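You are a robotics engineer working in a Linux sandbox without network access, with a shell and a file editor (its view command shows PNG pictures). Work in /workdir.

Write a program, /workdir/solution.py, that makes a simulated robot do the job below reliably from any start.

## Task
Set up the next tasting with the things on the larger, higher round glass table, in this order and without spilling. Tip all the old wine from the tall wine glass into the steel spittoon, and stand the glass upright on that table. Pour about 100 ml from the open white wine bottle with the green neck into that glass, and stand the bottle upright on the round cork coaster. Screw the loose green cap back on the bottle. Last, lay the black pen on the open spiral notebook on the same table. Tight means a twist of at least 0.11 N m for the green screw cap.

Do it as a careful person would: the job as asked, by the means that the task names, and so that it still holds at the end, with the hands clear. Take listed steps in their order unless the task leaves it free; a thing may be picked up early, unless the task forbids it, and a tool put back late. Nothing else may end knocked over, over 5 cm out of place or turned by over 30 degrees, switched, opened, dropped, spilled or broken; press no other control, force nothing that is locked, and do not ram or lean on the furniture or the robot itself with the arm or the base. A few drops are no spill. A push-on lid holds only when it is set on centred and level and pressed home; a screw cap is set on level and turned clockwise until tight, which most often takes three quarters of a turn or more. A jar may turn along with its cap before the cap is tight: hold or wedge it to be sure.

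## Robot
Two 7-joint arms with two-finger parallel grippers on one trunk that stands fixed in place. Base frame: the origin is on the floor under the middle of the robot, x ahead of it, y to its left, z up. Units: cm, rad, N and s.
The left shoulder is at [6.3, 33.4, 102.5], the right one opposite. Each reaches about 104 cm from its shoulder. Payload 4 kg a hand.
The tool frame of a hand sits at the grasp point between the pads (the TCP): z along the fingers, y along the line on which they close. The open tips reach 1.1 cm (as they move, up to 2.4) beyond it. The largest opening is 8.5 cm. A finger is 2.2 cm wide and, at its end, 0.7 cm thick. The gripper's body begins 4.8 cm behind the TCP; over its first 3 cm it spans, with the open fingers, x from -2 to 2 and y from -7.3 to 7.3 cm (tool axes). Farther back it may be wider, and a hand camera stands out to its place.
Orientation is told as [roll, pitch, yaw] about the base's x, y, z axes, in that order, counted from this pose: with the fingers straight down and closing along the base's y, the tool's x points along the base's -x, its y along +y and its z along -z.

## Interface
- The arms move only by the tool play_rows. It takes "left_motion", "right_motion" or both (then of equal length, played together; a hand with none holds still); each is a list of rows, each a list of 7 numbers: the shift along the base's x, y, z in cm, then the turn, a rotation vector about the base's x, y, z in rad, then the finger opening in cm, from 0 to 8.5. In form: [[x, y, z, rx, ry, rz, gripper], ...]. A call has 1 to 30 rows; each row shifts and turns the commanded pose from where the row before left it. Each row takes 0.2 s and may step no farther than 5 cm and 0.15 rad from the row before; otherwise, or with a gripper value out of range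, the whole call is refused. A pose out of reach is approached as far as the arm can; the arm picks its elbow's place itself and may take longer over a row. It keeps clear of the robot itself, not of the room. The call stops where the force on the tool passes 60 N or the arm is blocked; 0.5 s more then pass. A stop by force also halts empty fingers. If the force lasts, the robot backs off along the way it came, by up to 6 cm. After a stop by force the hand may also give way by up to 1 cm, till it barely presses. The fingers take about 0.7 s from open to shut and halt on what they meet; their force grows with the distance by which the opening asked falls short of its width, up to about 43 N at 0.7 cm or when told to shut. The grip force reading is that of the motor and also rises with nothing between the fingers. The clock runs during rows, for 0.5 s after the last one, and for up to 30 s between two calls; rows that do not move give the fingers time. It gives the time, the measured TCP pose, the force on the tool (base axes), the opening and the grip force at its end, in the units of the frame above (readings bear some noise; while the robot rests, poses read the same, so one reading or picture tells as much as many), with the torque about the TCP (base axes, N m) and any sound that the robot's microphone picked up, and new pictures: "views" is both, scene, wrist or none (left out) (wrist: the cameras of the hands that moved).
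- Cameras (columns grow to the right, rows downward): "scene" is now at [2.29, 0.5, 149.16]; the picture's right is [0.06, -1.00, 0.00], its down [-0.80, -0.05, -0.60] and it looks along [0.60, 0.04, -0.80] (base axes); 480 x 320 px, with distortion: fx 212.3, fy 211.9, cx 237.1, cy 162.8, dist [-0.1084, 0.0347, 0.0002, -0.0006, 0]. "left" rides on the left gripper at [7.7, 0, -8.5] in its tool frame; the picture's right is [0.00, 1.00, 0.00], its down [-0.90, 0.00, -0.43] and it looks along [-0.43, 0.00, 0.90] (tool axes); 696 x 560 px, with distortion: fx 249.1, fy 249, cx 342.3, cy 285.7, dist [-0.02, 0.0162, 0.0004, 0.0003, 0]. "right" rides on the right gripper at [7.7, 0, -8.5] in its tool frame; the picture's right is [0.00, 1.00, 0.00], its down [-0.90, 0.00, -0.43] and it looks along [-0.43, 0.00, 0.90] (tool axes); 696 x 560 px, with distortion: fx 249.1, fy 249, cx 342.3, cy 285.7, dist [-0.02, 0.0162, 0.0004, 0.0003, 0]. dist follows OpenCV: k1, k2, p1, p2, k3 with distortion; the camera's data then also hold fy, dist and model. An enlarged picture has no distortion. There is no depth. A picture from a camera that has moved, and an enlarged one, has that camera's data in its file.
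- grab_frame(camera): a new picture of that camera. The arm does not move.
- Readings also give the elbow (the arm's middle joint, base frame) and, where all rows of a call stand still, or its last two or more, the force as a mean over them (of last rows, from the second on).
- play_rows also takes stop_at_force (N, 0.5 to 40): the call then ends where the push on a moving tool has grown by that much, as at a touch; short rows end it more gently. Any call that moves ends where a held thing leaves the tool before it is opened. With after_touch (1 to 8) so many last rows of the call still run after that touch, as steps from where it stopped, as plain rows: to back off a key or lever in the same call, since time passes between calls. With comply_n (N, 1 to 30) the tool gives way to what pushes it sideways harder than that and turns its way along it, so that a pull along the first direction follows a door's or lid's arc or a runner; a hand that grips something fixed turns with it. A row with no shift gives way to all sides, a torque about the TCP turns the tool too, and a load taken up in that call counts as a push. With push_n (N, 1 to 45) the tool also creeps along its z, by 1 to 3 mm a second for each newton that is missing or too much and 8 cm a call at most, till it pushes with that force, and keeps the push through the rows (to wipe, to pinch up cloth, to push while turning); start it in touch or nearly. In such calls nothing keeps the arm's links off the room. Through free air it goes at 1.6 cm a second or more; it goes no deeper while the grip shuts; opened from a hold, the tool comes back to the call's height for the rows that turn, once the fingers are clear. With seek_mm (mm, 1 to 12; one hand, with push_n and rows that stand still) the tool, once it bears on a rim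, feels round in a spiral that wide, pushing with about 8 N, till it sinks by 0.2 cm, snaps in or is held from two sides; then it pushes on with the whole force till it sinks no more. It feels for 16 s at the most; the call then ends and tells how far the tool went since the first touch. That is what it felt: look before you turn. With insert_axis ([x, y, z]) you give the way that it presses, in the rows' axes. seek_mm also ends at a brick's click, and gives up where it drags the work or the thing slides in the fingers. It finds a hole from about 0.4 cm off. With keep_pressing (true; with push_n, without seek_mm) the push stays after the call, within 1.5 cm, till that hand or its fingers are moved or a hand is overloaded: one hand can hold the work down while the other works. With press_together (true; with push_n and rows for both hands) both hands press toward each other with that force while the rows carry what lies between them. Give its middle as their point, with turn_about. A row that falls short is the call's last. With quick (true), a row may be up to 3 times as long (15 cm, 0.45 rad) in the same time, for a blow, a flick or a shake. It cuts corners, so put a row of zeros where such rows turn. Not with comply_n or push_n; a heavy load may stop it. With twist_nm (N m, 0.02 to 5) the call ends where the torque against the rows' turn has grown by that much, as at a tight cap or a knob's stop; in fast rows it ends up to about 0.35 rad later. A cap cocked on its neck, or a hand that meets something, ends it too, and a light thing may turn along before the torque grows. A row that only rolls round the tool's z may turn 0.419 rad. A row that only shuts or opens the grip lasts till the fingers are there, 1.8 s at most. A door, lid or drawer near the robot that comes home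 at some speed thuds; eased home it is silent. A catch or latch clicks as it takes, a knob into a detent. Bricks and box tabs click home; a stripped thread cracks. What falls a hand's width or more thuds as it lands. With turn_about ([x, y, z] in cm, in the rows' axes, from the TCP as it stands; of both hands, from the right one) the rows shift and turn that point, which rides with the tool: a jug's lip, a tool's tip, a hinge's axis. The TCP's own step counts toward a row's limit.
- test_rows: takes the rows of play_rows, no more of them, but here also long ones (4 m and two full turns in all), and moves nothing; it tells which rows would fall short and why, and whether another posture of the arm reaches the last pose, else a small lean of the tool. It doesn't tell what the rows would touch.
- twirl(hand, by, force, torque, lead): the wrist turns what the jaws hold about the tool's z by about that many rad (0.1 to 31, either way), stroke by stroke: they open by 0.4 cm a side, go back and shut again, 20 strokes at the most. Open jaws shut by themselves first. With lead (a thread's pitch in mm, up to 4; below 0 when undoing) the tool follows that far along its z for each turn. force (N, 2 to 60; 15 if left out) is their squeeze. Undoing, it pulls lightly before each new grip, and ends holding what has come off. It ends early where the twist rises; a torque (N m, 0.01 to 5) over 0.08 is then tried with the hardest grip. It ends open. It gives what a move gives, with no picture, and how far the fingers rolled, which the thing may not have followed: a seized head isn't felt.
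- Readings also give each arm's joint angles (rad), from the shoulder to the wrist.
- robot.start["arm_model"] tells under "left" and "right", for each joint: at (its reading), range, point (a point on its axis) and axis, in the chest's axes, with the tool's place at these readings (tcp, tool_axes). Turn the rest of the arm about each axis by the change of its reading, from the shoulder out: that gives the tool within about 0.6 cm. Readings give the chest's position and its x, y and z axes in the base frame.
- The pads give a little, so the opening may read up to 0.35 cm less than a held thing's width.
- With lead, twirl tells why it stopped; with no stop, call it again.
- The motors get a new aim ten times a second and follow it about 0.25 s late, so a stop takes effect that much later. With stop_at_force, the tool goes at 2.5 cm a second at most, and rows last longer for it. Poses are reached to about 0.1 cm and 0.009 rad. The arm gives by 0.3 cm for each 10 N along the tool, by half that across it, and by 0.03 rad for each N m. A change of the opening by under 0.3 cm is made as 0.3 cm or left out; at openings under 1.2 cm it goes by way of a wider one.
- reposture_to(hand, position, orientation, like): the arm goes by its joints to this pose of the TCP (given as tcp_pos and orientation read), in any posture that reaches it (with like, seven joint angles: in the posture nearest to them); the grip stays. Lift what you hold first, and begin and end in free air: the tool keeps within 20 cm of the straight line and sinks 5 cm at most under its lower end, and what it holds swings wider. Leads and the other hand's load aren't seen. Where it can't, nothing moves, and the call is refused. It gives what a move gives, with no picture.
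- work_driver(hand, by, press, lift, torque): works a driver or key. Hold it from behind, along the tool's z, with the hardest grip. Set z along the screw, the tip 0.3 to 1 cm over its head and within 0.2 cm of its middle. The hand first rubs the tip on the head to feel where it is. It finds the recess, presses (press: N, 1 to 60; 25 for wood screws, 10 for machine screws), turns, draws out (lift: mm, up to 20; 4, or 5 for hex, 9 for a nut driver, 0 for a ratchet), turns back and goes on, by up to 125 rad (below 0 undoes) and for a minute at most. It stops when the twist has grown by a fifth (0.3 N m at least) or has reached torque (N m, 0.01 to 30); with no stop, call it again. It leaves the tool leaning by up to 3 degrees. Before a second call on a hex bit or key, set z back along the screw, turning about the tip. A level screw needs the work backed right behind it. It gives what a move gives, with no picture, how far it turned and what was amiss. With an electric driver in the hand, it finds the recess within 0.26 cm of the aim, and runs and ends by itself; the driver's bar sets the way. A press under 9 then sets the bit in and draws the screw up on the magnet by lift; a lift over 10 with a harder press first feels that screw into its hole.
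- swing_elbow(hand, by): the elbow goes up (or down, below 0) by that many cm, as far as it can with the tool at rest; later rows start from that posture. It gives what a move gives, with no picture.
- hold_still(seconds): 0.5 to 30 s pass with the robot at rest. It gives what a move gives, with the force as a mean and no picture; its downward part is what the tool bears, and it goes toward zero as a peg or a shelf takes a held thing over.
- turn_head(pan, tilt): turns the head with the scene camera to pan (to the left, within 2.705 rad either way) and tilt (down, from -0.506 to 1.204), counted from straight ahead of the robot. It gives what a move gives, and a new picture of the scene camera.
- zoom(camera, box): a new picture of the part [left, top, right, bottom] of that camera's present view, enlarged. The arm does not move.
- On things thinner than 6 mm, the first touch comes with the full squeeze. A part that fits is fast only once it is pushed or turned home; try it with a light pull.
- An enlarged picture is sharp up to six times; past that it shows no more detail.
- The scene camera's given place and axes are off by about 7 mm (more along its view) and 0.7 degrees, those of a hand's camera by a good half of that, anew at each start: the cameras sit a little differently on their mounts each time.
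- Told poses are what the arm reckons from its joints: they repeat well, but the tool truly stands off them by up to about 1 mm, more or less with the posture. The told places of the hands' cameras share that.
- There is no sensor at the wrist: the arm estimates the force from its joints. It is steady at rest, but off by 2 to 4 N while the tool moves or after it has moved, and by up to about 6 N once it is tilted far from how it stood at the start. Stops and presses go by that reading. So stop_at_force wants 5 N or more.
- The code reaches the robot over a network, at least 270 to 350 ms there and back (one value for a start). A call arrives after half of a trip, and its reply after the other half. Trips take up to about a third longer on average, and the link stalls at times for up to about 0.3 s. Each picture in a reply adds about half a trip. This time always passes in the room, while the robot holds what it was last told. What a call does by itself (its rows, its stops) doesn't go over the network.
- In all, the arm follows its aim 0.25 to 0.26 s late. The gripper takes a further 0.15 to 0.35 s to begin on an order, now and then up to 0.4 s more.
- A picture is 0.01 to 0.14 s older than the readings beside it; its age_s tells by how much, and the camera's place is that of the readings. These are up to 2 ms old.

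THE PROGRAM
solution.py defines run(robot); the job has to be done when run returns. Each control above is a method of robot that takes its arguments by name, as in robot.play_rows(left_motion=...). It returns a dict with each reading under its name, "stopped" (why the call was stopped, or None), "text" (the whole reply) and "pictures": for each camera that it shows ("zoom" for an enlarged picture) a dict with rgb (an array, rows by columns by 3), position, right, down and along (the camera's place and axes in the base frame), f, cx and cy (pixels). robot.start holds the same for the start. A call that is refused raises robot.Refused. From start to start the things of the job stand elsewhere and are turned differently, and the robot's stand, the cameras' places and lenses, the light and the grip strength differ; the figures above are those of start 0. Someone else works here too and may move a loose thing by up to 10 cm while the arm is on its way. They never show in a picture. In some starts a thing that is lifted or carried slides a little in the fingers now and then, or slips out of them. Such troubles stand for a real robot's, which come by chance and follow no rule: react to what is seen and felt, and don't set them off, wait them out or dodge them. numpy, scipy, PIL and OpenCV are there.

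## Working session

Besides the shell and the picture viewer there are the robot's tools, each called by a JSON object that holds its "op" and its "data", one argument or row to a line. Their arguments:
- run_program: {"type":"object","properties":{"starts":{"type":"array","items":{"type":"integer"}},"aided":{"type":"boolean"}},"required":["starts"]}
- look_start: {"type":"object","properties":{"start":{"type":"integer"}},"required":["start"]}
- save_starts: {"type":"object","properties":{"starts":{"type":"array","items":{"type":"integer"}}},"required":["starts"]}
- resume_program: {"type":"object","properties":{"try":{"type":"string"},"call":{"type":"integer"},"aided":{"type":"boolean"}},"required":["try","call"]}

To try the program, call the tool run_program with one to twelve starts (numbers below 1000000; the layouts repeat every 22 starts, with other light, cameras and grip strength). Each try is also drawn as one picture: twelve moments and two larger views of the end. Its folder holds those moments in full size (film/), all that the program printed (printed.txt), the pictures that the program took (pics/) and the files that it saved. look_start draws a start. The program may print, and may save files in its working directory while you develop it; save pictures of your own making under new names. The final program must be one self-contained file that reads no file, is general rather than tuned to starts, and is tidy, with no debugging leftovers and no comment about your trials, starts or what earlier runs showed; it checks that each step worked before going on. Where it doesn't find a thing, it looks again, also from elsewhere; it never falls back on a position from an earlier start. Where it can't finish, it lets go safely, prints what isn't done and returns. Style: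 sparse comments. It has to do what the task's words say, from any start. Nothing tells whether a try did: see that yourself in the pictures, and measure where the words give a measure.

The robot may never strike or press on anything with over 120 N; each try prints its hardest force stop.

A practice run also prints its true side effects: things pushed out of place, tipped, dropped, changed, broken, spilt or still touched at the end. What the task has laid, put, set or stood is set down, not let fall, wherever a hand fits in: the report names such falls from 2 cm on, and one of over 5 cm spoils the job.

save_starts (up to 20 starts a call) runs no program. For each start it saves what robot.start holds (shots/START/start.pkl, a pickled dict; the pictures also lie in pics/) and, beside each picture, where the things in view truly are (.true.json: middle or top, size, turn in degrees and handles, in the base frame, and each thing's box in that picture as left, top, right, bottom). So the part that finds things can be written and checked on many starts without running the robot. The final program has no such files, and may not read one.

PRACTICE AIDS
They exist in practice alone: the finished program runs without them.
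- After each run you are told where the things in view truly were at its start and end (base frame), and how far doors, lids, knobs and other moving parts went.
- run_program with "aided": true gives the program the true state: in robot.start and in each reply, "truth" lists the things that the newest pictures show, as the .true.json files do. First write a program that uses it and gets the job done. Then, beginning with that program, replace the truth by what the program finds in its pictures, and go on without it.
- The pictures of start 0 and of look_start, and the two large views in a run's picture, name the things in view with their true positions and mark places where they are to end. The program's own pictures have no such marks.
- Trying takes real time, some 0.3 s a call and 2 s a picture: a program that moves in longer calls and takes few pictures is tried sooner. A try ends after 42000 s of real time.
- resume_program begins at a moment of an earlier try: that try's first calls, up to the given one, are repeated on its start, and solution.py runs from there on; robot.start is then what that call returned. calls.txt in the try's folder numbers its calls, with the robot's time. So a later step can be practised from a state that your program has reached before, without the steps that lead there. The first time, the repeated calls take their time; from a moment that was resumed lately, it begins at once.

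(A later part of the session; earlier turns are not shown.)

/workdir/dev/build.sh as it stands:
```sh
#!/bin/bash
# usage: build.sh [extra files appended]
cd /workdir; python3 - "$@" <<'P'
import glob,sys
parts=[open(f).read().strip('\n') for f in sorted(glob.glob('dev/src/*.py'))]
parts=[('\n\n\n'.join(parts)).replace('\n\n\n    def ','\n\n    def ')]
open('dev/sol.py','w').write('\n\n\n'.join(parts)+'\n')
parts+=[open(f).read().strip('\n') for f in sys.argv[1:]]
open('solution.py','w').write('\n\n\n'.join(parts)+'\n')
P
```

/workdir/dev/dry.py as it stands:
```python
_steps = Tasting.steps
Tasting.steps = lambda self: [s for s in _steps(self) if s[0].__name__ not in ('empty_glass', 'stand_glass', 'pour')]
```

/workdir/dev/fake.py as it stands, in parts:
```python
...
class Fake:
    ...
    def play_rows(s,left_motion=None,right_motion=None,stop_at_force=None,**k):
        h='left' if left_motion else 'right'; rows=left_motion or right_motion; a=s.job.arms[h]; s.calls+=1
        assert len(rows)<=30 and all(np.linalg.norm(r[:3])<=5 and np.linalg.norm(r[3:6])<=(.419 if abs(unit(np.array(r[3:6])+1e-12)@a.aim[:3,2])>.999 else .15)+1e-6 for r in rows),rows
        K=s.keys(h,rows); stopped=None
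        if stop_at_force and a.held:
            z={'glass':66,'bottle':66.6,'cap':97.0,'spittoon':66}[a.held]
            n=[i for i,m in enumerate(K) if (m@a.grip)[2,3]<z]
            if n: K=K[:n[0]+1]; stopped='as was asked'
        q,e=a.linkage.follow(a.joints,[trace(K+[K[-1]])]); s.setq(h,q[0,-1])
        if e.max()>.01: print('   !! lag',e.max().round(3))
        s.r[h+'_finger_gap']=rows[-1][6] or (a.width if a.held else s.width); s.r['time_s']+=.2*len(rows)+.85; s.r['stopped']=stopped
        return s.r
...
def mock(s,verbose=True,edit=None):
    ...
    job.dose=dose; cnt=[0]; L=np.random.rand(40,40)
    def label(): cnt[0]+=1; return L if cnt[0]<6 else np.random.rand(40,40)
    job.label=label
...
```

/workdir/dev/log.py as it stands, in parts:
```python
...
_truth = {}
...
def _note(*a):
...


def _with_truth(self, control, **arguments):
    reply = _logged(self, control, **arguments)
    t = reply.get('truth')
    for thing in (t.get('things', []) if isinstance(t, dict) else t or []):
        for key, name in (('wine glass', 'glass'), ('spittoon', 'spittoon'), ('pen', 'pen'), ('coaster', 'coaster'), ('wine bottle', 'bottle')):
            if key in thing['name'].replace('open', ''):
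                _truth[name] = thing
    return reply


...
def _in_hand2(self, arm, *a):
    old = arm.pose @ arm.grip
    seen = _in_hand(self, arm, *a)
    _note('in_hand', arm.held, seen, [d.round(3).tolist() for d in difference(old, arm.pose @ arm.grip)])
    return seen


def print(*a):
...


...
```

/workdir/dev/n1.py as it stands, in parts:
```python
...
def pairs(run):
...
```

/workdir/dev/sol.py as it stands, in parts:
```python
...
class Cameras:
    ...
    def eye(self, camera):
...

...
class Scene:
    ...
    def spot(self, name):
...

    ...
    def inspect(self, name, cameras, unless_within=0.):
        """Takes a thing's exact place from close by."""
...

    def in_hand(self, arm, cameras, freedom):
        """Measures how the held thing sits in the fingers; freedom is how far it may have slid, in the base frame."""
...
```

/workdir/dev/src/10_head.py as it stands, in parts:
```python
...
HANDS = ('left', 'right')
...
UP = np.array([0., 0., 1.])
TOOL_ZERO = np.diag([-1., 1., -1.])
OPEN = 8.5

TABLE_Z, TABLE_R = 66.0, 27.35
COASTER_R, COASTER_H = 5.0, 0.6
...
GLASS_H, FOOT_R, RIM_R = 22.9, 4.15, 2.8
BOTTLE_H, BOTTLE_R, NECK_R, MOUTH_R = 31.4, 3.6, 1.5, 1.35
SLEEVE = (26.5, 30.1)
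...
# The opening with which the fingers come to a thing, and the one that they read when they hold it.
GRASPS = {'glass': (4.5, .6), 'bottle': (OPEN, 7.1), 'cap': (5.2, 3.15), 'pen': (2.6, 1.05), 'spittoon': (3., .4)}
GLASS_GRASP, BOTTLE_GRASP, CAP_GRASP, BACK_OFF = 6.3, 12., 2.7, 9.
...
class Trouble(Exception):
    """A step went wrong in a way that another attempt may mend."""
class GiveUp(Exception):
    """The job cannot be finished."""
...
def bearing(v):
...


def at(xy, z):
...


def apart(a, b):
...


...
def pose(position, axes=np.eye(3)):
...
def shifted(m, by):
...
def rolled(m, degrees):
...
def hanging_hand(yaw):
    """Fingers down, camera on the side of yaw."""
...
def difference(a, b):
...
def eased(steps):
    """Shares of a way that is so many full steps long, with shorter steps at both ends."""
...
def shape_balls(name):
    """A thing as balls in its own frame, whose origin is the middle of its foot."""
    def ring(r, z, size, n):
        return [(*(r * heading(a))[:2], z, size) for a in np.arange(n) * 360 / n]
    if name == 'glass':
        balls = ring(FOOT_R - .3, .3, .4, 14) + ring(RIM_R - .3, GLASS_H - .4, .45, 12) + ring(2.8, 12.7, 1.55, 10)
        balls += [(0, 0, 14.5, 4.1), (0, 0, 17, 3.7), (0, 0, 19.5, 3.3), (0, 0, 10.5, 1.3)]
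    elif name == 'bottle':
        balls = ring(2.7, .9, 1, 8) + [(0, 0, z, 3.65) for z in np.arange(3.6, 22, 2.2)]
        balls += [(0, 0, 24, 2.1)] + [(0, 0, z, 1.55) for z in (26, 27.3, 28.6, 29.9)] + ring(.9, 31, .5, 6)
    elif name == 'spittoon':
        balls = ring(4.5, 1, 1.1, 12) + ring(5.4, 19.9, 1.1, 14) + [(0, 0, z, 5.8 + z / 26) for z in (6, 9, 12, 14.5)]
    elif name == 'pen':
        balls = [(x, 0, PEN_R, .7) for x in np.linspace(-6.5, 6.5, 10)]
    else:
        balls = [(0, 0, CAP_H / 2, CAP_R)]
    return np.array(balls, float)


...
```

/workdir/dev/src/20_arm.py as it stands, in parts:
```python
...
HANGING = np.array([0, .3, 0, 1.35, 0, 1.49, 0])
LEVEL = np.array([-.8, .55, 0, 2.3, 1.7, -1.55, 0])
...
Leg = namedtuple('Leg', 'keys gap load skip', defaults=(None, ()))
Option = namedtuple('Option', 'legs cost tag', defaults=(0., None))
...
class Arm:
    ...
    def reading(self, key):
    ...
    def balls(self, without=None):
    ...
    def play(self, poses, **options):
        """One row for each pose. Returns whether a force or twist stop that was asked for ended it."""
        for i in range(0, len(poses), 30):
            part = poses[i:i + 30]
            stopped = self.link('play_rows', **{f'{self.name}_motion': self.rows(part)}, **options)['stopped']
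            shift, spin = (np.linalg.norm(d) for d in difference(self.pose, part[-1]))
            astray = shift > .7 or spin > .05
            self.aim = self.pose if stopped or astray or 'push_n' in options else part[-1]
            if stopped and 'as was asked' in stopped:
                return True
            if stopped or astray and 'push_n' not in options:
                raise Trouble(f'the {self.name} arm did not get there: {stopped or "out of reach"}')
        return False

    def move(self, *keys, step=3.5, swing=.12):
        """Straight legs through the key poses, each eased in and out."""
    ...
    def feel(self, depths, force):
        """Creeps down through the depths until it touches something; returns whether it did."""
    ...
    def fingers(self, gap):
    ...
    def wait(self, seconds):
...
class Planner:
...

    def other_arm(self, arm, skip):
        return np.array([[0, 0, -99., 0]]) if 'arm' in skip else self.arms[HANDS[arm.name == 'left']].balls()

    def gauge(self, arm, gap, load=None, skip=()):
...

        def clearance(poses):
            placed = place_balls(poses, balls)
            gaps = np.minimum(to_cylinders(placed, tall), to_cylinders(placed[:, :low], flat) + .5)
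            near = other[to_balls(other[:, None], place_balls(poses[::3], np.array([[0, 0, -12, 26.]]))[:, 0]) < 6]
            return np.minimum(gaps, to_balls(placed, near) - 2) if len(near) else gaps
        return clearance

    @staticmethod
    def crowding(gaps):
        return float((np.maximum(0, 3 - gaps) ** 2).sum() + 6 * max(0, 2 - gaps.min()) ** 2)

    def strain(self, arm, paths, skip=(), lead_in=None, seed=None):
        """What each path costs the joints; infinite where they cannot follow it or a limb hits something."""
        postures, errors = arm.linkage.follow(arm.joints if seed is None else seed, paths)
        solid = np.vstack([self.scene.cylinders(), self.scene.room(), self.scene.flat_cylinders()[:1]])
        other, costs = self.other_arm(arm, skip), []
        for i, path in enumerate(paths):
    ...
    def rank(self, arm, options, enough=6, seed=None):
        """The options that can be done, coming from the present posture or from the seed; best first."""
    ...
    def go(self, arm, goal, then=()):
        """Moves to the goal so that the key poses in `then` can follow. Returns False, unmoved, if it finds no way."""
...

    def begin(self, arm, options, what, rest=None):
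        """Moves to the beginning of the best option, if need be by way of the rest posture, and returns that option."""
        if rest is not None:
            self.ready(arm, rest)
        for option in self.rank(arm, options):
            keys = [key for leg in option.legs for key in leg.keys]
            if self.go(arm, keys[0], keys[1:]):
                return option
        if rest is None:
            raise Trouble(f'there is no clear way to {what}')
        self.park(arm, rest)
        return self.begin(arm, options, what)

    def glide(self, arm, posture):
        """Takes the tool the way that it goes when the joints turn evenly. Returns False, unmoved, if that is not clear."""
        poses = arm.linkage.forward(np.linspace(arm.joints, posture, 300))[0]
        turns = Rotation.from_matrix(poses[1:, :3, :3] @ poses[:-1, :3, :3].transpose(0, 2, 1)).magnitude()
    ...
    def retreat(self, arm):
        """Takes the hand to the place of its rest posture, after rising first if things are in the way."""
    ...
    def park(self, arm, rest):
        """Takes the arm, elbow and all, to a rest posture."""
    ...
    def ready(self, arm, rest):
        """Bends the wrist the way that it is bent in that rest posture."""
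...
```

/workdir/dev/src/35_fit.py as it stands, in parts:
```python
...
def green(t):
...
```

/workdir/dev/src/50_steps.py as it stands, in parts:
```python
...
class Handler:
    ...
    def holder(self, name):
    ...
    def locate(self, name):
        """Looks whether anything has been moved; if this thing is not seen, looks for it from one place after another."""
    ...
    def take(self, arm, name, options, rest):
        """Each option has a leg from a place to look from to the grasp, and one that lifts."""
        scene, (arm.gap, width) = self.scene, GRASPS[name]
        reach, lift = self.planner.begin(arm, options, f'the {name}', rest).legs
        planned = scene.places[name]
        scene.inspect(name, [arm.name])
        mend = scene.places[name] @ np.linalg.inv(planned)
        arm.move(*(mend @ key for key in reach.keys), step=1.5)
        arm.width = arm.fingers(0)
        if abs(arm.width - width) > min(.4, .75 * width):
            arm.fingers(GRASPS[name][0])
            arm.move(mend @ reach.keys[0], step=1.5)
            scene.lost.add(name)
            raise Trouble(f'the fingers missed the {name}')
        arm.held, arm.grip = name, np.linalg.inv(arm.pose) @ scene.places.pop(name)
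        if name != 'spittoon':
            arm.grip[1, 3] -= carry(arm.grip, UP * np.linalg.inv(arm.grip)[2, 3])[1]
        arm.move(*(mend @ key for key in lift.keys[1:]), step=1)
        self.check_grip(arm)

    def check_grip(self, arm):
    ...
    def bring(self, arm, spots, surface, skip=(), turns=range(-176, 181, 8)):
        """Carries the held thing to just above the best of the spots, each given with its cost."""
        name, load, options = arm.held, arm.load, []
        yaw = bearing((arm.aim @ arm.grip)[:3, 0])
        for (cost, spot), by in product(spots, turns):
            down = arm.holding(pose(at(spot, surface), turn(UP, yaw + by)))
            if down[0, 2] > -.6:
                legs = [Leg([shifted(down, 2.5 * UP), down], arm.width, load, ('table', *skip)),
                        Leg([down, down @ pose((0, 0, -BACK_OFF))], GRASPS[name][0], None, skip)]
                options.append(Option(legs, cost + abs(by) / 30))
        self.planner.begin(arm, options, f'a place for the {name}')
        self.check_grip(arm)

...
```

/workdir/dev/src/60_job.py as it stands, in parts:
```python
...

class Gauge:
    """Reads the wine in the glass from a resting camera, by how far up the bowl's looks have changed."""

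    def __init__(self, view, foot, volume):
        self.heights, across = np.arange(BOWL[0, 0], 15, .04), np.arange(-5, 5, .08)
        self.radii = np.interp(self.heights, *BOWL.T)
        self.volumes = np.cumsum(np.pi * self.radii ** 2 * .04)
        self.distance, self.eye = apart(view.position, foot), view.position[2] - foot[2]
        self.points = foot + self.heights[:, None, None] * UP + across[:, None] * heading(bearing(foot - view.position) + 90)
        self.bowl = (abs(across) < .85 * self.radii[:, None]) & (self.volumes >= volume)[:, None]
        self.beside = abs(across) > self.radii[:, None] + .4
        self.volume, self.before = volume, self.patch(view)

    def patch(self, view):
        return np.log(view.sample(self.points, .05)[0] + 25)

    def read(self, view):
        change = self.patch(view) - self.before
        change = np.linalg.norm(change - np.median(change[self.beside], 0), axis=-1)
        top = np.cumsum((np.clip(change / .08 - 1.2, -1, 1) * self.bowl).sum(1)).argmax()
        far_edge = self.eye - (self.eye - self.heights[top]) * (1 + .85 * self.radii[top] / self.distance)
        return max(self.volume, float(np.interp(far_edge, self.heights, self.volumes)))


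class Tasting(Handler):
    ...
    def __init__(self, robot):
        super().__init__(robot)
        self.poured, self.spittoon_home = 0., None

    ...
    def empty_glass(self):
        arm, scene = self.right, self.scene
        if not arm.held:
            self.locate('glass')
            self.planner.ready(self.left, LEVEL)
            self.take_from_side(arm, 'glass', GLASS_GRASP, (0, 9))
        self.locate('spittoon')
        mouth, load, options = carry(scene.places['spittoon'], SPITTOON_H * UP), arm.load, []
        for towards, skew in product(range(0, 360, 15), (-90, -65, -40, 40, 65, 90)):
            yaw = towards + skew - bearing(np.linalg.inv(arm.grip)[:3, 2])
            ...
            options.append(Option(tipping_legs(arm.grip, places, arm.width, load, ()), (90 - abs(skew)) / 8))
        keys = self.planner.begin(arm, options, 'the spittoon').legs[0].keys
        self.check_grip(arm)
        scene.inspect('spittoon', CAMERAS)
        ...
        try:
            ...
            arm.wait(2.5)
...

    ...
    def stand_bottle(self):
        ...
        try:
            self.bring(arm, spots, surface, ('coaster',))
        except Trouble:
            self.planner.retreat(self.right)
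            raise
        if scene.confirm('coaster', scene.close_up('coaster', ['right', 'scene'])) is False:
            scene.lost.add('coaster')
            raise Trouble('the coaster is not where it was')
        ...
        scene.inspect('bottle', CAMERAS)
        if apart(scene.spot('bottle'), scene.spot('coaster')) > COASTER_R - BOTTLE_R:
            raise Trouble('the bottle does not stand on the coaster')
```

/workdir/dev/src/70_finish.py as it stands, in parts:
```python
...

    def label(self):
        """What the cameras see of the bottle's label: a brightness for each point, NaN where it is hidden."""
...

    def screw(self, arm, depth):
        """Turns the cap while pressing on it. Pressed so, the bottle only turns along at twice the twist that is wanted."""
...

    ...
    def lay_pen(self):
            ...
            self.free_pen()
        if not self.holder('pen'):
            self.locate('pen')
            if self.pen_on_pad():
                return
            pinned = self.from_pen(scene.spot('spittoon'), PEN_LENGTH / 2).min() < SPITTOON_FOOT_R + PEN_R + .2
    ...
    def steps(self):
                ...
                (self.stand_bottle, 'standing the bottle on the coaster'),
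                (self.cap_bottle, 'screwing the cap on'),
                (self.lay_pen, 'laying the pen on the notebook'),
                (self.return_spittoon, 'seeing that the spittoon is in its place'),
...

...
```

```bash
cd /workdir/dev; python3 - <<'E'
def sub(p,*pairs):
    s=open(p).read()
    for a,b in zip(pairs[::2],pairs[1::2]):
        assert s.count(a)==1,(p,a,s.count(a)); s=s.replace(a,b)
    open(p,'w').write(s)
sub('src/10_head.py',"31.4, 3.6, 1.5, 1.35","31.4, 3.65, 1.5, 1.35","'spittoon': (3., .4)","'spittoon': (3., .7)","(OPEN, 7.1)","(OPEN, 7.15)",
 "(0, 0, z, 3.65) for z","(0, 0, z, 3.7) for z")
sub('src/35_fit.py',"""    if name == 'bottle':
""","""    if name == 'bottle' and np.hypot(*eye[:2]) < 11 and eye[2] > BOTTLE_H:
        return [ring(green, NECK_R, SLEEVE[0], 60, 1), ring(lambda t: -green(t), MOUTH_R, SLEEVE[1], 60, 1)]
    if name == 'bottle':
""")
sub('src/20_arm.py',"""            shift, spin = (np.linalg.norm(d) for d in difference(self.pose, part[-1]))
            astray = shift > .7 or spin > .05
            self.aim = self.pose if stopped or astray or 'push_n' in options else part[-1]
            if stopped and 'as was asked' in stopped:
                return True
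            if stopped or astray and 'push_n' not in options:
                raise Trouble(f'the {self.name} arm did not get there: {stopped or "out of reach"}')
        return False
""","""            self.aim = part[-1]
            if 'push_n' in options:
                self.aim = self.pose @ pose(options['push_n'] * GIVE * UP)
            elif self.astray() and not stopped:
                self.wait(.7)
                stopped = 'it fell short' if self.astray() else None
            if stopped:
                self.aim = self.pose
                if 'as was asked' in stopped:
                    return True
                raise Trouble(f'the {self.name} arm did not get there: {stopped}')
        return False

    def astray(self):
        shift, spin = difference(self.pose, self.aim)
        return np.linalg.norm(shift) > .9 or np.linalg.norm(spin) > .07
""",
"""    def begin(self, arm, options, what, rest=None):
        \"\"\"Moves to the beginning of the best option, if need be by way of the rest posture, and returns that option.\"\"\"
        if rest is not None:
            self.ready(arm, rest)
        for option in self.rank(arm, options):
            keys = [key for leg in option.legs for key in leg.keys]
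            if self.go(arm, keys[0], keys[1:]):
                return option
        if rest is None:
            raise Trouble(f'there is no clear way to {what}')
        self.park(arm, rest)
        return self.begin(arm, options, what)
""","""    def begin(self, arm, options, what, rest=None):
        \"\"\"Moves to the beginning of the best option, and returns that option.

        With a rest posture, it makes room with the other hand and comes by way of that posture if need be.
        \"\"\"
        remedies = [lambda: None]
        if rest is not None:
            remedies = [lambda: self.ready(arm, rest), lambda: self.retreat(self.partner(arm)), lambda: self.park(arm, rest)]
        for remedy in remedies:
            remedy()
            for option in self.rank(arm, options):
                keys = [key for leg in option.legs for key in leg.keys]
                if self.go(arm, keys[0], keys[1:]):
                    return option
        raise Trouble(f'there is no clear way to {what}')
""",
"""    def other_arm(self, arm, skip):
        return np.array([[0, 0, -99., 0]]) if 'arm' in skip else self.arms[HANDS[arm.name == 'left']].balls()
""","""    def partner(self, arm):
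        return self.arms[HANDS[arm.name == 'left']]

    def other_arm(self, arm, skip):
        return np.array([[0, 0, -99., 0]]) if 'arm' in skip else self.partner(arm).balls()
""")
sub('src/10_head.py',"OPEN = 8.5\n","OPEN, GIVE = 8.5, .03\n")
sub('src/50_steps.py',"scene.inspect(name, [arm.name])","scene.inspect(name, [arm.name, 'scene'])",
 "self.planner.begin(arm, options, f'a place for the {name}')","self.planner.begin(arm, options, f'a place for the {name}', arm.rest)")
sub('src/60_job.py',"""        try:
            self.bring(arm, spots, surface, ('coaster',))
        except Trouble:
            self.planner.retreat(self.right)
            raise
""","""        self.bring(arm, spots, surface, ('coaster',))
""","self.planner.begin(arm, options, 'the spittoon').legs","self.planner.begin(arm, options, 'the spittoon', LEVEL).legs",
"""        if apart(scene.spot('bottle'), scene.spot('coaster')) > COASTER_R - BOTTLE_R:
            raise Trouble('the bottle does not stand on the coaster')
""","""        if not self.bottle_on_coaster():
            raise Trouble('the bottle does not stand on the coaster')

    def bottle_on_coaster(self):
        return apart(self.scene.spot('bottle'), self.scene.spot('coaster')) < COASTER_R - BOTTLE_R + .3
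""")
p='src/70_finish.py'; s=open(p).read()
i=s.index('    def label(self)'); j=s.index('    def screw(self'); k=s.index('    @staticmethod\n    def pen_grasps')
s='''    def take_cap(self):
        self.locate('cap')
        (gap, width), options = GRASPS['cap'], []
        for yaw in range(0, 360, 10):
            grasp = pose(self.scene.spot('cap') + CAP_GRASP * UP, hanging_hand(yaw))
            options.append(Option([Leg([shifted(grasp, 6 * UP), shifted(grasp, 2 * UP), grasp], gap, None, ('cap',)),
                                   Leg([grasp, shifted(grasp, 3 * UP)], width, None, ('cap',))]))
        self.take(self.left, 'cap', options, HANGING)

    def hover_over_neck(self, height):
        """Brings the left hand over the bottle, with room in the wrist to turn clockwise."""
        arm, options = self.left, []
        if 'bottle' in self.scene.lost:
            self.locate('bottle')
        for yaw in range(0, 360, 15):
            over = pose(self.scene.spot('bottle') + (BOTTLE_H + height) * UP, hanging_hand(yaw))
            options.append(Option([Leg([rolled(over, a) for a in (0, 140, 280)], arm.span, arm.load)]))
        self.planner.begin(arm, options, 'the neck of the bottle', HANGING)

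    def set_cap_on(self):
        arm, scene = self.left, self.scene
        if not arm.held:
            self.take_cap()
        self.hover_over_neck(CAP_GRASP + 2)
        above = arm.aim
        for offset in ((0, 0), (.13, 0), (-.13, 0), (0, .13), (0, -.13)):
            self.check_grip(arm)
            if not scene.in_hand(arm, ['left'], (.5, .5, .2, 0, 0, 0)):
                raise Trouble('the cap cannot be seen in the fingers')
            scene.inspect('bottle', ['left'])
            mouth = scene.spot('bottle') + BOTTLE_H * UP + above[:3, :2] @ offset
            for _ in range(3):
                miss = mouth + .45 * UP - (arm.pose @ arm.grip)[:3, 3]
                if np.hypot(*miss[:2]) > .06 or miss[2] < -.3:
                    arm.move(shifted(arm.aim, miss), step=.8)
            arm.feel(np.arange(.1, 2.1, .1), 12)
            print('cap depth', mouth[2] - (arm.pose @ arm.grip)[2, 3], arm.reading('contact_force'))
            if (arm.pose @ arm.grip)[2, 3] < mouth[2] - .7:
                arm.held = None
                return
            arm.move(pose(at(arm.aim[:2, 3], above[2, 3]), arm.aim[:3, :3]), step=.8)
        raise Trouble('the cap did not go onto the neck')

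'''+s[i:j]+'''    def grip_cap(self):
        """Takes hold of the cap that sits on the bottle."""
        arm = self.left
        if arm.gap:
            self.hover_over_neck(CAP_GRASP + 3)
            self.scene.inspect('bottle', ['left'])
            arm.move(pose(self.scene.spot('bottle') + (BOTTLE_H + CAP_GRASP - 1.3) * UP, arm.aim[:3, :3]), step=1)
            arm.fingers(0)
        if abs(arm.opening - GRASPS['cap'][1]) > .12:
            raise Trouble('the fingers missed the cap')

    def stroke(self, degrees):
        """Turns the cap clockwise while pressing on it, after a new grip if the wrist needs it. Returns how far."""
        arm = self.left

        def room():
            return np.degrees(self.link.readings["left joints allow a turn about the tool's z of"][0]) - 8
        if room() < 70:
            arm.fingers(GRASPS['cap'][1] + 1.4)
            level = pose(self.scene.spot('bottle') + (BOTTLE_H + CAP_GRASP - 1.2) * UP, hanging_hand(bearing(arm.aim[:3, 0])))
            level[:2, 3] = arm.pose[:2, 3]
            arm.play([level] + [rolled(level, -a) for a in 200 * eased(200 / 14)])
            arm.fingers(0)
            self.grip_cap()
        degrees = min(degrees, room())
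        arm.play([arm.aim] * 3 + [rolled(arm.aim, a) for a in degrees * eased(degrees / 12)], push_n=15)
        return degrees

    def screw_cap(self):
        """Pressed down as it is, the bottle only turns along with the cap at twice the twist that is wanted."""
        arm = self.left
        try:
            self.grip_cap()
            if not self.turned:
                self.turned = self.stroke(260)
            before = self.label()
            while self.turned < 1200:
                self.turned += self.stroke(80)
                after = self.label()
                print(f'stroke {self.turned:.0f} z {arm.pose[2, 3]:.2f} like {likeness(before, after):.2f} m {arm.reading("torque")[2]}')
                if likeness(before, after) < .5:
                    return
                before = after
            raise GiveUp('the cap does not get tight')
        finally:
            arm.fingers(GRASPS['cap'][0])
            arm.move(shifted(arm.aim, 6 * UP), step=2.5)

'''+s[k:]
s=s.replace("""                (self.cap_bottle, 'screwing the cap on'),
""","""                (self.set_cap_on, 'setting the cap on the bottle'),
                (self.screw_cap, 'screwing the cap tight'),
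""")
s=s.replace("""        if not self.holder('pen'):
            self.locate('pen')
""","""        if not self.holder('pen'):
            self.planner.retreat(self.left)
            self.locate('pen')
""")
open(p,'w').write(s)
sub('src/60_job.py',"self.poured, self.spittoon_home = 0., None","self.poured, self.turned, self.spittoon_home = 0., 0., None",
"class Gauge:",'''def likeness(a, b):
    """How alike the patterns in two brightness maps are, from -1 to 1."""
    a, b = np.diff(a, axis=1), np.diff(b, axis=1)
    both = np.isfinite(a + b)
    return np.corrcoef(a[both], b[both])[0, 1] if both.sum() > 300 else np.nan


class Gauge:''')
sub('fake.py',"""            n=[i for i,m in enumerate(K) if (m@a.grip)[2,3]<z]""","""            z-=.7*(a.held=='cap'); n=[i for i,m in enumerate(K) if (m@a.grip)[2,3]<z]""","cnt[0]<6","cnt[0]<4")
sub('log.py',"(('wine glass', 'glass'),","(('screw cap', 'cap'), ('wine glass', 'glass'),",
"    _note('in_hand', arm.held, seen,","    if arm.held in _truth:\n        _note('held err', np.round((arm.pose @ arm.grip)[:2, 3] - _truth[arm.held]['centre'][:2], 2).tolist())\n    _note('in_hand', arm.held, seen,")
E
./build.sh dev/log.py dev/dry.py; python3 fake.py 22 41 | cut -c1-220
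```

```text
22 9s calls 71 t118+132 [-15. -15.] glaR:0 spiR:33 glaR:8 botL:0 glaR:21 glaL:61 botL:0 capL:21 botL:174 penR:95 notR:37
41 9s calls 81 t129+139 [-21.  -4.] spiR:0 spiR:45 glaR:0 spiR:34 glaR:0 botL:2 glaR:11 glaL:58 botL:26 capL:21 botL:174 penR:74 notR:8
```

```bash
cd /workdir/dev; sed -i "s/            self.scene.inspect('bottle', \['left'\])/            self.scene.inspect('bottle', CAMERAS)/" src/70_finish.py; grep -n "inspect('bottle'" src/70_finish.py; ./build.sh dev/log.py dev/dry.py
```

```text
30:            scene.inspect('bottle', ['left'])
60:            self.scene.inspect('bottle', CAMERAS)
```

{"op": "run_program", "data": {
  "starts": [45,63,58,46,65,51,64,47],
  "aided": true
}}

```text
start 45: the program ran to its end; ended at 193 s after 93 calls; force stops 0; side effects: spittoon was pushed out of place; picture: runs/017_start45/film.png
truly, at the start (base frame, cm): wine glass middle [51.4, -17.2, 77.4], turned -83.0 degrees; steel spittoon middle [60.1, -9.2, 77.0], turned -89.0 degrees; high glass table top [60.0, 0.0, 66.0], turned -90.0 degrees; white wine bottle middle [41.0, 13.0, 81.7], turned 97.0 degrees; coaster middle [55.5, 1.8, 66.3], turned 159.0 degrees; open spiral notebook middle [79.4, 8.5, 66.7], turned -126.0 degrees
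truly, at the end (base frame, cm): wine glass middle [51.4, -17.2, 77.4], turned -83.0 degrees; steel spittoon middle [71.2, -15.3, 76.4], turned 22.0 degrees; high glass table top [60.0, 0.0, 66.0], turned -90.0 degrees; white wine bottle middle [55.7, 1.7, 82.3], turned 59.0 degrees; coaster middle [55.7, 1.7, 66.3], turned 157.0 degrees; black ballpoint pen middle [63.8, -14.3, 66.5], turned -11.0 degrees; open spiral notebook middle [79.4, 8.5, 66.7], turned -126.0 degrees; green screw cap middle [55.7, 1.7, 97.4], turned -100.0 degrees
truly, parts that move: open spiral notebook cover turns from 180 (shut) to 0 (open) degrees: -3 at the start, -3 to -3 on the way, -3 at the end
trouble lay_pen 177.7 there is no clear way to a place for the spittoon
trouble lay_pen 177.7 there is no clear way to a place for the spittoon
trouble lay_pen 177.7 there is no clear way to a place for the spittoon
trouble lay_pen 177.7 there is no clear way to a place for the spittoon
Stopped because there is no clear way to a place for the spittoon. Not done: laying the pen on the notebook; seeing that the spittoon is in its place; taking the hands away.

start 63: the program ran to its end; ended at 304 s after 180 calls; force stops 0; side effects: none; picture: runs/017_start63/film.png
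truly, at the start (base frame, cm): wine glass middle [47.0, -22.0, 77.4], turned -90.0 degrees; steel spittoon middle [55.1, -14.6, 76.8], turned -92.0 degrees; high glass table top [55.0, -5.0, 66.0], turned -90.0 degrees; white wine bottle middle [37.8, 9.7, 81.7], turned -105.0 degrees; coaster middle [53.2, -7.1, 66.4], turned 82.0 degrees; black ballpoint pen middle [67.1, -16.2, 66.6], turned -136.0 degrees; open spiral notebook middle [69.8, 9.8, 66.6], turned 115.0 degrees
truly, at the end (base frame, cm): wine glass middle [47.0, -22.0, 77.4], turned -90.0 degrees; steel spittoon middle [57.9, -17.2, 76.4], turned -97.0 degrees; high glass table top [55.0, -5.0, 66.0], turned -90.0 degrees; white wine bottle middle [53.5, -7.3, 82.3], turned -146.0 degrees; coaster middle [53.3, -7.1, 66.3], turned 80.0 degrees; black ballpoint pen middle [71.6, 8.4, 67.5], turned -59.0 degrees; open spiral notebook middle [69.8, 9.8, 66.6], turned 115.0 degrees; green screw cap middle [53.5, -7.3, 97.4], turned -91.0 degrees; mineral water bottle middle [49.1, 47.2, 71.6], turned -92.0 degrees
truly, parts that move: open spiral notebook cover turns from 180 (shut) to 0 (open) degrees: 0 at the start, 0 to 0 on the way, 0 at the end; black leather lounge chair turns from 0 (shut) to 360 (open) degrees: -0 at the start, -0 to -0 on the way, -0 at the end
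trouble return_spittoon 236.4 the spittoon is not back in its place
trouble return_spittoon 256.3 the spittoon is not back in its place
trouble return_spittoon 277.7 the spittoon is not back in its place
trouble return_spittoon 299.1 the spittoon is not back in its place
Stopped because the spittoon is not back in its place. Not done: seeing that the spittoon is in its place; taking the hands away.

start 58: the program ran to its end; ended at 197 s after 92 calls; force stops 0; side effects: none; picture: runs/017_start58/film.png
truly, at the start (base frame, cm): wine glass middle [52.0, -17.3, 77.4], turned 0.0 degrees; steel spittoon middle [65.0, -9.0, 76.8], turned -90.0 degrees; high glass table top [65.0, 0.0, 66.0], turned -90.0 degrees; white wine bottle middle [54.9, 13.2, 81.7], turned -100.0 degrees; coaster middle [51.1, -4.4, 66.3], turned 165.0 degrees; black ballpoint pen middle [71.0, -16.1, 66.6], turned -51.0 degrees; open spiral notebook middle [82.4, 3.6, 66.6], turned 20.0 degrees
truly, at the end (base frame, cm): wine glass middle [52.0, -17.3, 77.4], turned 0.0 degrees; steel spittoon middle [65.0, -9.0, 76.8], turned -90.0 degrees; high glass table top [65.0, 0.0, 66.0], turned -90.0 degrees; white wine bottle middle [51.0, -4.4, 82.3], turned -160.0 degrees; coaster middle [51.2, -4.4, 66.3], turned 163.0 degrees; black ballpoint pen middle [86.6, 3.4, 67.5], turned -11.0 degrees; open spiral notebook middle [82.4, 3.6, 66.6], turned 20.0 degrees; green screw cap middle [51.0, -4.4, 97.4], turned 175.0 degrees
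truly, parts that move: open spiral notebook cover turns from 180 (shut) to 0 (open) degrees: -0 at the start, -0 to -0 on the way, -0 at the end; black leather lounge chair turns from 0 (shut) to 360 (open) degrees: -0 at the start, -0 to -0 on the way, -0 at the end
The tasting is set up, with about 0 ml in the glass.

start 46: the program ran to its end; ended at 245 s after 126 calls; force stops 0; side effects: coaster was pushed out of place; picture: runs/017_start46/film.png
truly, at the start (base frame, cm): wine glass middle [57.0, -12.0, 77.4], turned -90.0 degrees; steel spittoon middle [65.0, -4.0, 76.4], turned -90.0 degrees; high glass table top [65.0, 5.0, 66.0], turned -90.0 degrees; white wine bottle middle [54.9, 18.0, 81.7], turned -104.0 degrees; coaster middle [53.2, 1.9, 66.3], turned -176.0 degrees; black ballpoint pen middle [69.0, 2.1, 66.6], turned 85.0 degrees; open spiral notebook middle [82.5, 14.9, 66.6], turned 110.0 degrees
truly, at the end (base frame, cm): wine glass middle [58.4, -15.3, 77.4], turned -73.0 degrees; steel spittoon middle [65.0, -4.0, 76.4], turned -90.0 degrees; high glass table top [65.0, 5.0, 66.0], turned -90.0 degrees; white wine bottle middle [52.4, -8.9, 82.3], turned -87.0 degrees; coaster middle [52.4, -8.6, 66.3], turned -169.0 degrees; black ballpoint pen middle [80.7, 14.8, 67.5], turned -122.0 degrees; open spiral notebook middle [82.5, 14.9, 66.6], turned 110.0 degrees; green screw cap middle [52.4, -8.9, 97.4], turned -70.0 degrees
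truly, parts that move: open spiral notebook cover turns from 180 (shut) to 0 (open) degrees: 0 at the start, 0 to 0 on the way, 0 at the end; black leather lounge chair turns from 0 (shut) to 360 (open) degrees: -0 at the start, -0 to -0 on the way, -0 at the end
trouble stand_bottle 60.8 the coaster is not where it was
trouble stand_bottle 66.8 the coaster is not where it was
trouble stand_bottle 79.9 the bottle is not where it was
The tasting is set up, with about 0 ml in the glass.

start 65: the program ran to its end; ended at 217 s after 97 calls; force stops 0; side effects: none; picture: runs/017_start65/film.png
truly, at the start (base frame, cm): wine glass middle [49.7, -6.3, 77.4], turned -85.0 degrees; steel spittoon middle [65.0, 1.0, 76.4], turned -90.0 degrees; high glass table top [65.0, 10.0, 66.0], turned -90.0 degrees; white wine bottle middle [52.9, 22.5, 81.7], turned -75.0 degrees; coaster middle [48.8, 8.8, 66.3], turned -14.0 degrees; black ballpoint pen middle [59.9, -5.9, 66.6], turned 24.0 degrees; open spiral notebook middle [82.5, 20.1, 66.6], turned -78.0 degrees
truly, at the end (base frame, cm): wine glass middle [49.7, -6.3, 77.4], turned -85.0 degrees; steel spittoon middle [65.0, 1.0, 76.4], turned -90.0 degrees; white wine bottle middle [48.9, 8.4, 82.3], turned -131.0 degrees; coaster middle [48.9, 8.7, 66.3], turned -16.0 degrees; black ballpoint pen middle [83.1, 22.4, 67.5], turned -87.0 degrees; open spiral notebook middle [82.5, 20.1, 66.6], turned -78.0 degrees; green screw cap middle [48.9, 8.4, 97.4], turned -70.0 degrees
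truly, parts that move: open spiral notebook cover turns from 180 (shut) to 0 (open) degrees: -0 at the start, -0 to -0 on the way, -0 at the end; black leather lounge chair turns from 0 (shut) to 360 (open) degrees: -0 at the start, -0 to -0 on the way, -0 at the end
The tasting is set up, with about 0 ml in the glass.

start 51: the program ran to its end; ended at 262 s after 130 calls; force stops 0; side effects: none; picture: runs/017_start51/film.png
truly, at the start (base frame, cm): wine glass middle [43.0, -7.9, 77.4], turned 141.0 degrees; steel spittoon middle [61.3, -2.2, 77.1], turned -89.0 degrees; high glass table top [60.0, 5.0, 66.0], turned -90.0 degrees; white wine bottle middle [45.9, 17.3, 81.7], turned -122.0 degrees; coaster middle [41.0, 5.0, 66.3], turned -90.0 degrees; black ballpoint pen middle [58.5, -9.2, 66.6], turned -12.0 degrees; open spiral notebook middle [75.7, 9.5, 66.6], turned 116.0 degrees
truly, at the end (base frame, cm): wine glass middle [43.0, -7.9, 77.4], turned 141.0 degrees; steel spittoon middle [60.1, -3.5, 76.4], turned -92.0 degrees; high glass table top [60.0, 5.0, 66.0], turned -90.0 degrees; white wine bottle middle [41.0, 4.7, 82.3], turned -173.0 degrees; coaster middle [41.1, 4.9, 66.3], turned -92.0 degrees; black ballpoint pen middle [77.2, 11.6, 67.5], turned -119.0 degrees; open spiral notebook middle [75.9, 10.0, 66.6], turned 114.0 degrees; green screw cap middle [41.0, 4.7, 97.4], turned -66.0 degrees
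truly, parts that move: open spiral notebook cover turns from 180 (shut) to 0 (open) degrees: 0 at the start, 0 to 0 on the way, 0 at the end; black leather lounge chair turns from 0 (shut) to 360 (open) degrees: -0 at the start, -0 to -0 on the way, -0 at the end
The tasting is set up, with about 0 ml in the glass.

start 64: the program ran to its end; ended at 194 s after 90 calls; force stops 0; side effects: none; picture: runs/017_start64/film.png
truly, at the start (base frame, cm): wine glass middle [67.4, -14.4, 77.4], turned -93.0 degrees; steel spittoon middle [55.0, -9.0, 76.4], turned -90.0 degrees; high glass table top [55.0, 0.0, 66.0], turned -90.0 degrees; white wine bottle middle [42.9, 18.5, 81.7], turned 91.0 degrees; coaster middle [36.5, -3.3, 66.3], turned -9.0 degrees; black ballpoint pen middle [47.6, 0.0, 66.6], turned 155.0 degrees; open spiral notebook middle [72.8, 10.0, 66.6], turned -99.0 degrees
truly, at the end (base frame, cm): wine glass middle [67.4, -14.4, 77.4], turned -93.0 degrees; steel spittoon middle [55.0, -9.0, 76.4], turned -90.0 degrees; high glass table top [55.0, 0.0, 66.0], turned -90.0 degrees; white wine bottle middle [36.6, -3.5, 82.3], turned 32.0 degrees; coaster middle [36.6, -3.4, 66.3], turned -11.0 degrees; black ballpoint pen middle [73.2, 6.8, 67.5], turned -109.0 degrees; open spiral notebook middle [72.8, 10.0, 66.6], turned -99.0 degrees; green screw cap middle [36.6, -3.5, 97.4], turned -74.0 degrees
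truly, parts that move: open spiral notebook cover turns from 180 (shut) to 0 (open) degrees: -0 at the start, -0 to -0 on the way, -0 at the end; black leather lounge chair turns from 0 (shut) to 360 (open) degrees: -0 at the start, -0 to -0 on the way, -0 at the end
The tasting is set up, with about 0 ml in the glass.

start 47: the program ran to its end; ended at 237 s after 127 calls; force stops 0; side effects: none; picture: runs/017_start47/film.png
truly, at the start (base frame, cm): wine glass middle [48.5, -6.9, 77.4], turned 74.0 degrees; steel spittoon middle [64.9, -4.5, 77.1], turned -89.0 degrees; high glass table top [65.0, 5.0, 66.0], turned -90.0 degrees; white wine bottle middle [57.0, 12.4, 81.7], turned 5.0 degrees; coaster middle [46.0, 5.0, 66.3], turned -90.0 degrees; black ballpoint pen middle [62.4, -0.9, 66.6], turned 90.0 degrees; open spiral notebook middle [78.5, 18.0, 66.6], turned 172.0 degrees
truly, at the end (base frame, cm): wine glass middle [48.5, -6.9, 77.4], turned 74.0 degrees; steel spittoon middle [63.8, -4.3, 76.4], turned -89.0 degrees; high glass table top [65.0, 5.0, 66.0], turned -90.0 degrees; white wine bottle middle [46.2, 5.1, 82.3], turned -59.0 degrees; coaster middle [46.2, 5.0, 66.3], turned -92.0 degrees; black ballpoint pen middle [77.6, 16.9, 67.4], turned -159.0 degrees; open spiral notebook middle [78.5, 18.0, 66.6], turned 172.0 degrees; green screw cap middle [46.2, 5.1, 97.4], turned -66.0 degrees
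truly, parts that move: open spiral notebook cover turns from 180 (shut) to 0 (open) degrees: -0 at the start, -0 to -0 on the way, -0 at the end; black leather lounge chair turns from 0 (shut) to 360 (open) degrees: -0 at the start, -0 to -0 on the way, -0 at the end
The tasting is set up, with about 0 ml in the glass.
```

```bash
cd /workdir
cat > dev/lg.sh <<'E'
#!/bin/bash
# lg.sh RUN [from] [to] : compact log
grep -v "^[0-9]* zoom\|^[0-9]* grab\|test_rows" /workdir/runs/$1/log.txt | sed 's/cpu \([0-9.]*\) wall [0-9.]*/c\1/; s/ m \[[^]]*\]//; s/ q \[[^]]*\] {/ {/; s/play_rows //; s/ {}//; s/STOP stopped in//' | cut -c1-${W:-170} | sed -n "${2:-1},${3:-999}p"
E
chmod +x dev/lg.sh; dev/lg.sh 017_start46 5 60
```

```text
# done survey 20.0
# done clear_coaster 20.0
# watch lost set() err {'glass': [0.08, 0.05], 'spittoon': [0.14, 0.05], 'bottle': [0.22, 0.17], 'coaster': [0.19, 0.08], 'pen': [0.51, -0.1]}
14 c0.2 t 32.1 left rows 10 p [49.8,32.93,109.26] o [0.0,0.0,3.14] f [1.1,-0.3,1.5] g 8.53
15 reposture_to c0.0 t 37.7 left rows 0 p [67.84,57.75,121.54] o [-1.12,0.68,2.23] f [1.1,0.1,1.5] g 8.53 {'hand': 'left'}
16 reposture_to c0.0 t 43.1 left rows 0 p [47.12,31.23,106.55] o [-1.38,1.28,0.86] f [1.7,0.1,-0.8] g 8.53 {'hand': 'left'}
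18 c0.0 t 46.6 left rows 11 p [52.29,26.62,77.91] o [-1.16,1.57,0.72] f [-0.5,0.8,1.4] g 8.53
# begin left the bottle 0
# inspect bottle moved [-0.26, -0.13, 0.0] support [0.72, 79.0] err [-0.03, 0.04]
21 c0.1 t 50.8 left rows 10 p [54.83,18.0,77.9] o [-1.01,1.56,0.87] f [0.0,2.3,-0.1] g 8.53
22 c0.0 t 52.7 left rows 1 p [54.85,18.0,77.92] o [-0.97,1.57,0.91] f [0.3,0.0,1.6] g 7.15
23 c0.0 t 54.5 left rows 4 p [54.62,18.6,79.35] o [-0.71,1.57,1.17] f [0.9,0.2,-10.7] g 7.15
# watch lost set() err {'glass': [0.08, 0.05], 'spittoon': [0.14, 0.05], 'coaster': [0.19, 0.08], 'pen': [0.51, -0.1], 'cap': [10.6, -35.68]}
28 c0.0 t 60.8 left rows 12 p [53.46,2.04,81.01] o [-0.53,1.54,1.35] f [0.8,5.5,2.9] g 7.2
# begin left a place for the bottle 0
# trouble stand_bottle 60.8 the coaster is not where it was
# watch {'coaster': [-0.4, -3.5]} lost set() err {'glass': [0.08, 0.05], 'spittoon': [0.14, 0.05], 'coaster': [0.21, 0.08], 'pen': [0.51, -0.1], 'cap': [0.2, 0.12]}
34 c0.0 t 66.8 left rows 6 p [53.13,-1.42,81.06] o [-1.01,1.54,1.29] f [2.8,4.8,4.9] g 7.2
# begin left a place for the bottle 2
# trouble stand_bottle 66.8 the coaster is not where it was
# watch {'glass': [0.3, -0.8], 'coaster': [-0.5, -3.6]} lost set() err {'glass': [0.07, 0.08], 'spittoon': [0.14, 0.05], 'coaster': [0.15, 0.05], 'pen': [0.51, -0.1], 'ca
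40 c0.0 t 72.2 left rows 4 p [52.66,-4.98,81.05] o [-0.91,1.54,1.4] f [2.0,5.4,4.6] g 7.2
# begin left a place for the bottle 19
42 c0.0 t 74.4 left rows 19 p [52.61,-5.06,81.04] o [-0.96,1.53,1.34] f [1.4,4.0,2.6] g 7.2 {'stop_at_force': 7}  row 3 (left hand): the force on the tool changed by as m
43 c0.0 t 75.9 left rows 19 p [52.63,-5.01,81.04] o [-0.94,1.54,1.36] f [2.3,3.8,3.0] g 7.2 {'stop_at_force': 7}  row 3 (left hand): the force on the tool changed by as m
44 c0.0 t 77.8 left rows 1 p [52.62,-5.21,81.02] o [-1.05,1.56,1.25] f [0.7,0.3,0.8] g 8.53
45 c0.0 t 79.9 left rows 6 p [46.49,1.57,81.2] o [-0.92,1.56,1.38] f [0.5,0.2,1.0] g 8.53
# inspect bottle FAILED [52.67, -4.68, 66.6]
# trouble stand_bottle 79.9 the bottle is not where it was
# watch {'glass': [1.1, -2.6], 'coaster': [-0.1, -3.5], 'bottle': [-1.4, 4.7]} lost set() err {'glass': [0.1, 0.03], 'spittoon': [0.14, 0.05], 'bottle': [0.26, -0.24], 'c
53 c0.0 t 88.2 left rows 8 p [50.87,8.89,77.98] o [2.1,1.55,-2.58] f [0.1,0.7,-0.5] g 8.53
# begin left the bottle 0
# inspect bottle moved [0.09, 0.81, 0.0] support [0.72, 75.0] err [0.05, 0.07]
56 c0.0 t 92.5 left rows 10 p [51.3,0.65,77.99] o [2.15,1.55,-2.53] f [0.0,1.9,-0.5] g 8.53
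57 c0.0 t 94.7 left rows 1 p [51.3,0.69,78.0] o [2.16,1.55,-2.52] f [0.5,2.0,-0.6] g 7.0
58 c0.0 t 96.5 left rows 4 p [50.71,0.89,79.45] o [2.12,1.55,-2.56] f [1.6,0.6,-9.7] g 7.0
# watch lost set() err {'glass': [0.1, 0.03], 'spittoon': [0.14, 0.05], 'coaster': [0.17, 0.05], 'pen': [0.51, -0.1], 'cap': [0.2, 0.12]}
63 c0.0 t 104.6 left rows 20 p [52.57,-8.91,81.06] o [2.11,1.53,-1.88] f [1.0,0.1,-7.3] g 7.0
# begin left a place for the bottle 21
65 c0.0 t 108.7 left rows 19 p [52.59,-8.95,78.7] o [2.13,1.53,-1.86] f [1.1,0.8,-2.0] g 7.0 {'stop_at_force': 7}  row 13 (left hand): the force on the tool changed by as
66 c0.0 t 110.7 left rows 1 p [52.58,-8.96,78.72] o [2.17,1.53,-1.81] f [1.6,0.0,1.0] g 8.53
67 c0.0 t 112.8 left rows 6 p [46.55,-2.17,78.58] o [2.11,1.53,-1.88] f [2.8,-1.2,0.6] g 8.53
# inspect bottle moved [0.12, 0.12, 0.0] support [0.63, 141.0] err [0.02, 0.1]
# done stand_bottle 112.8
# watch lost set() err {'glass': [0.1, 0.03], 'spittoon': [0.14, 0.05], 'bottle': [0.02, 0.1], 'coaster': [-0.05, 0.02], 'pen': [0.51, -0.1], 'cap': [0.2, 0.12]}
74 c0.3 t 120.7 left rows 15 p [47.1,31.34,106.48] o [-1.38,1.28,0.86] f [2.7,-2.0,0.0] g 5.24
75 reposture_to c0.0 t 126.2 left rows 0 p [67.91,57.82,121.61] o [-1.12,0.68,2.23] f [1.4,-1.2,1.9] g 5.24 {'hand': 'left'}
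76 reposture_to c0.0 t 131.7 left rows 0 p [49.84,32.88,109.29] o [-0.0,0.0,3.14] f [0.0,2.1,0.1] g 5.24 {'hand': 'left'}
78 c0.0 t 136.1 left rows 14 p [64.17,16.64,74.65] o [-0.0,0.0,-3.14] f [-0.6,0.5,1.6] g 5.24
# begin left the cap 21
# inspect cap moved [0.03, -0.14, 0.0] support [0.95, 56.0] err [10.63, -35.81]
81 c0.0 t 140.3 left rows 10 p [64.22,16.52,68.64] o [-0.0,0.0,3.14] f [-0.4,0.9,3.2] g 5.24
82 c0.0 t 142.3 left rows 1 p [64.23,16.53,68.69] o [-0.0,0.0,3.14] f [-0.3,0.9,3.3] g 3.16
83 c0.0 t 144.2 left rows 5 p [64.2,16.56,71.73] o [-0.0,0.0,-3.14] f [-0.8,0.7,-0.7] g 3.16
84 c0.1 t 147.3 right rows 10 p [49.74,-32.76,109.33] o [0.0,-0.0,-3.14] f [1.9,2.0,0.8] g 8.53
86 c0.0 t 154.6 left rows 26 p [52.51,-8.91,102.69] o [0.0,0.0,-1.83] f [0.6,0.2,1.0] g 3.16
```

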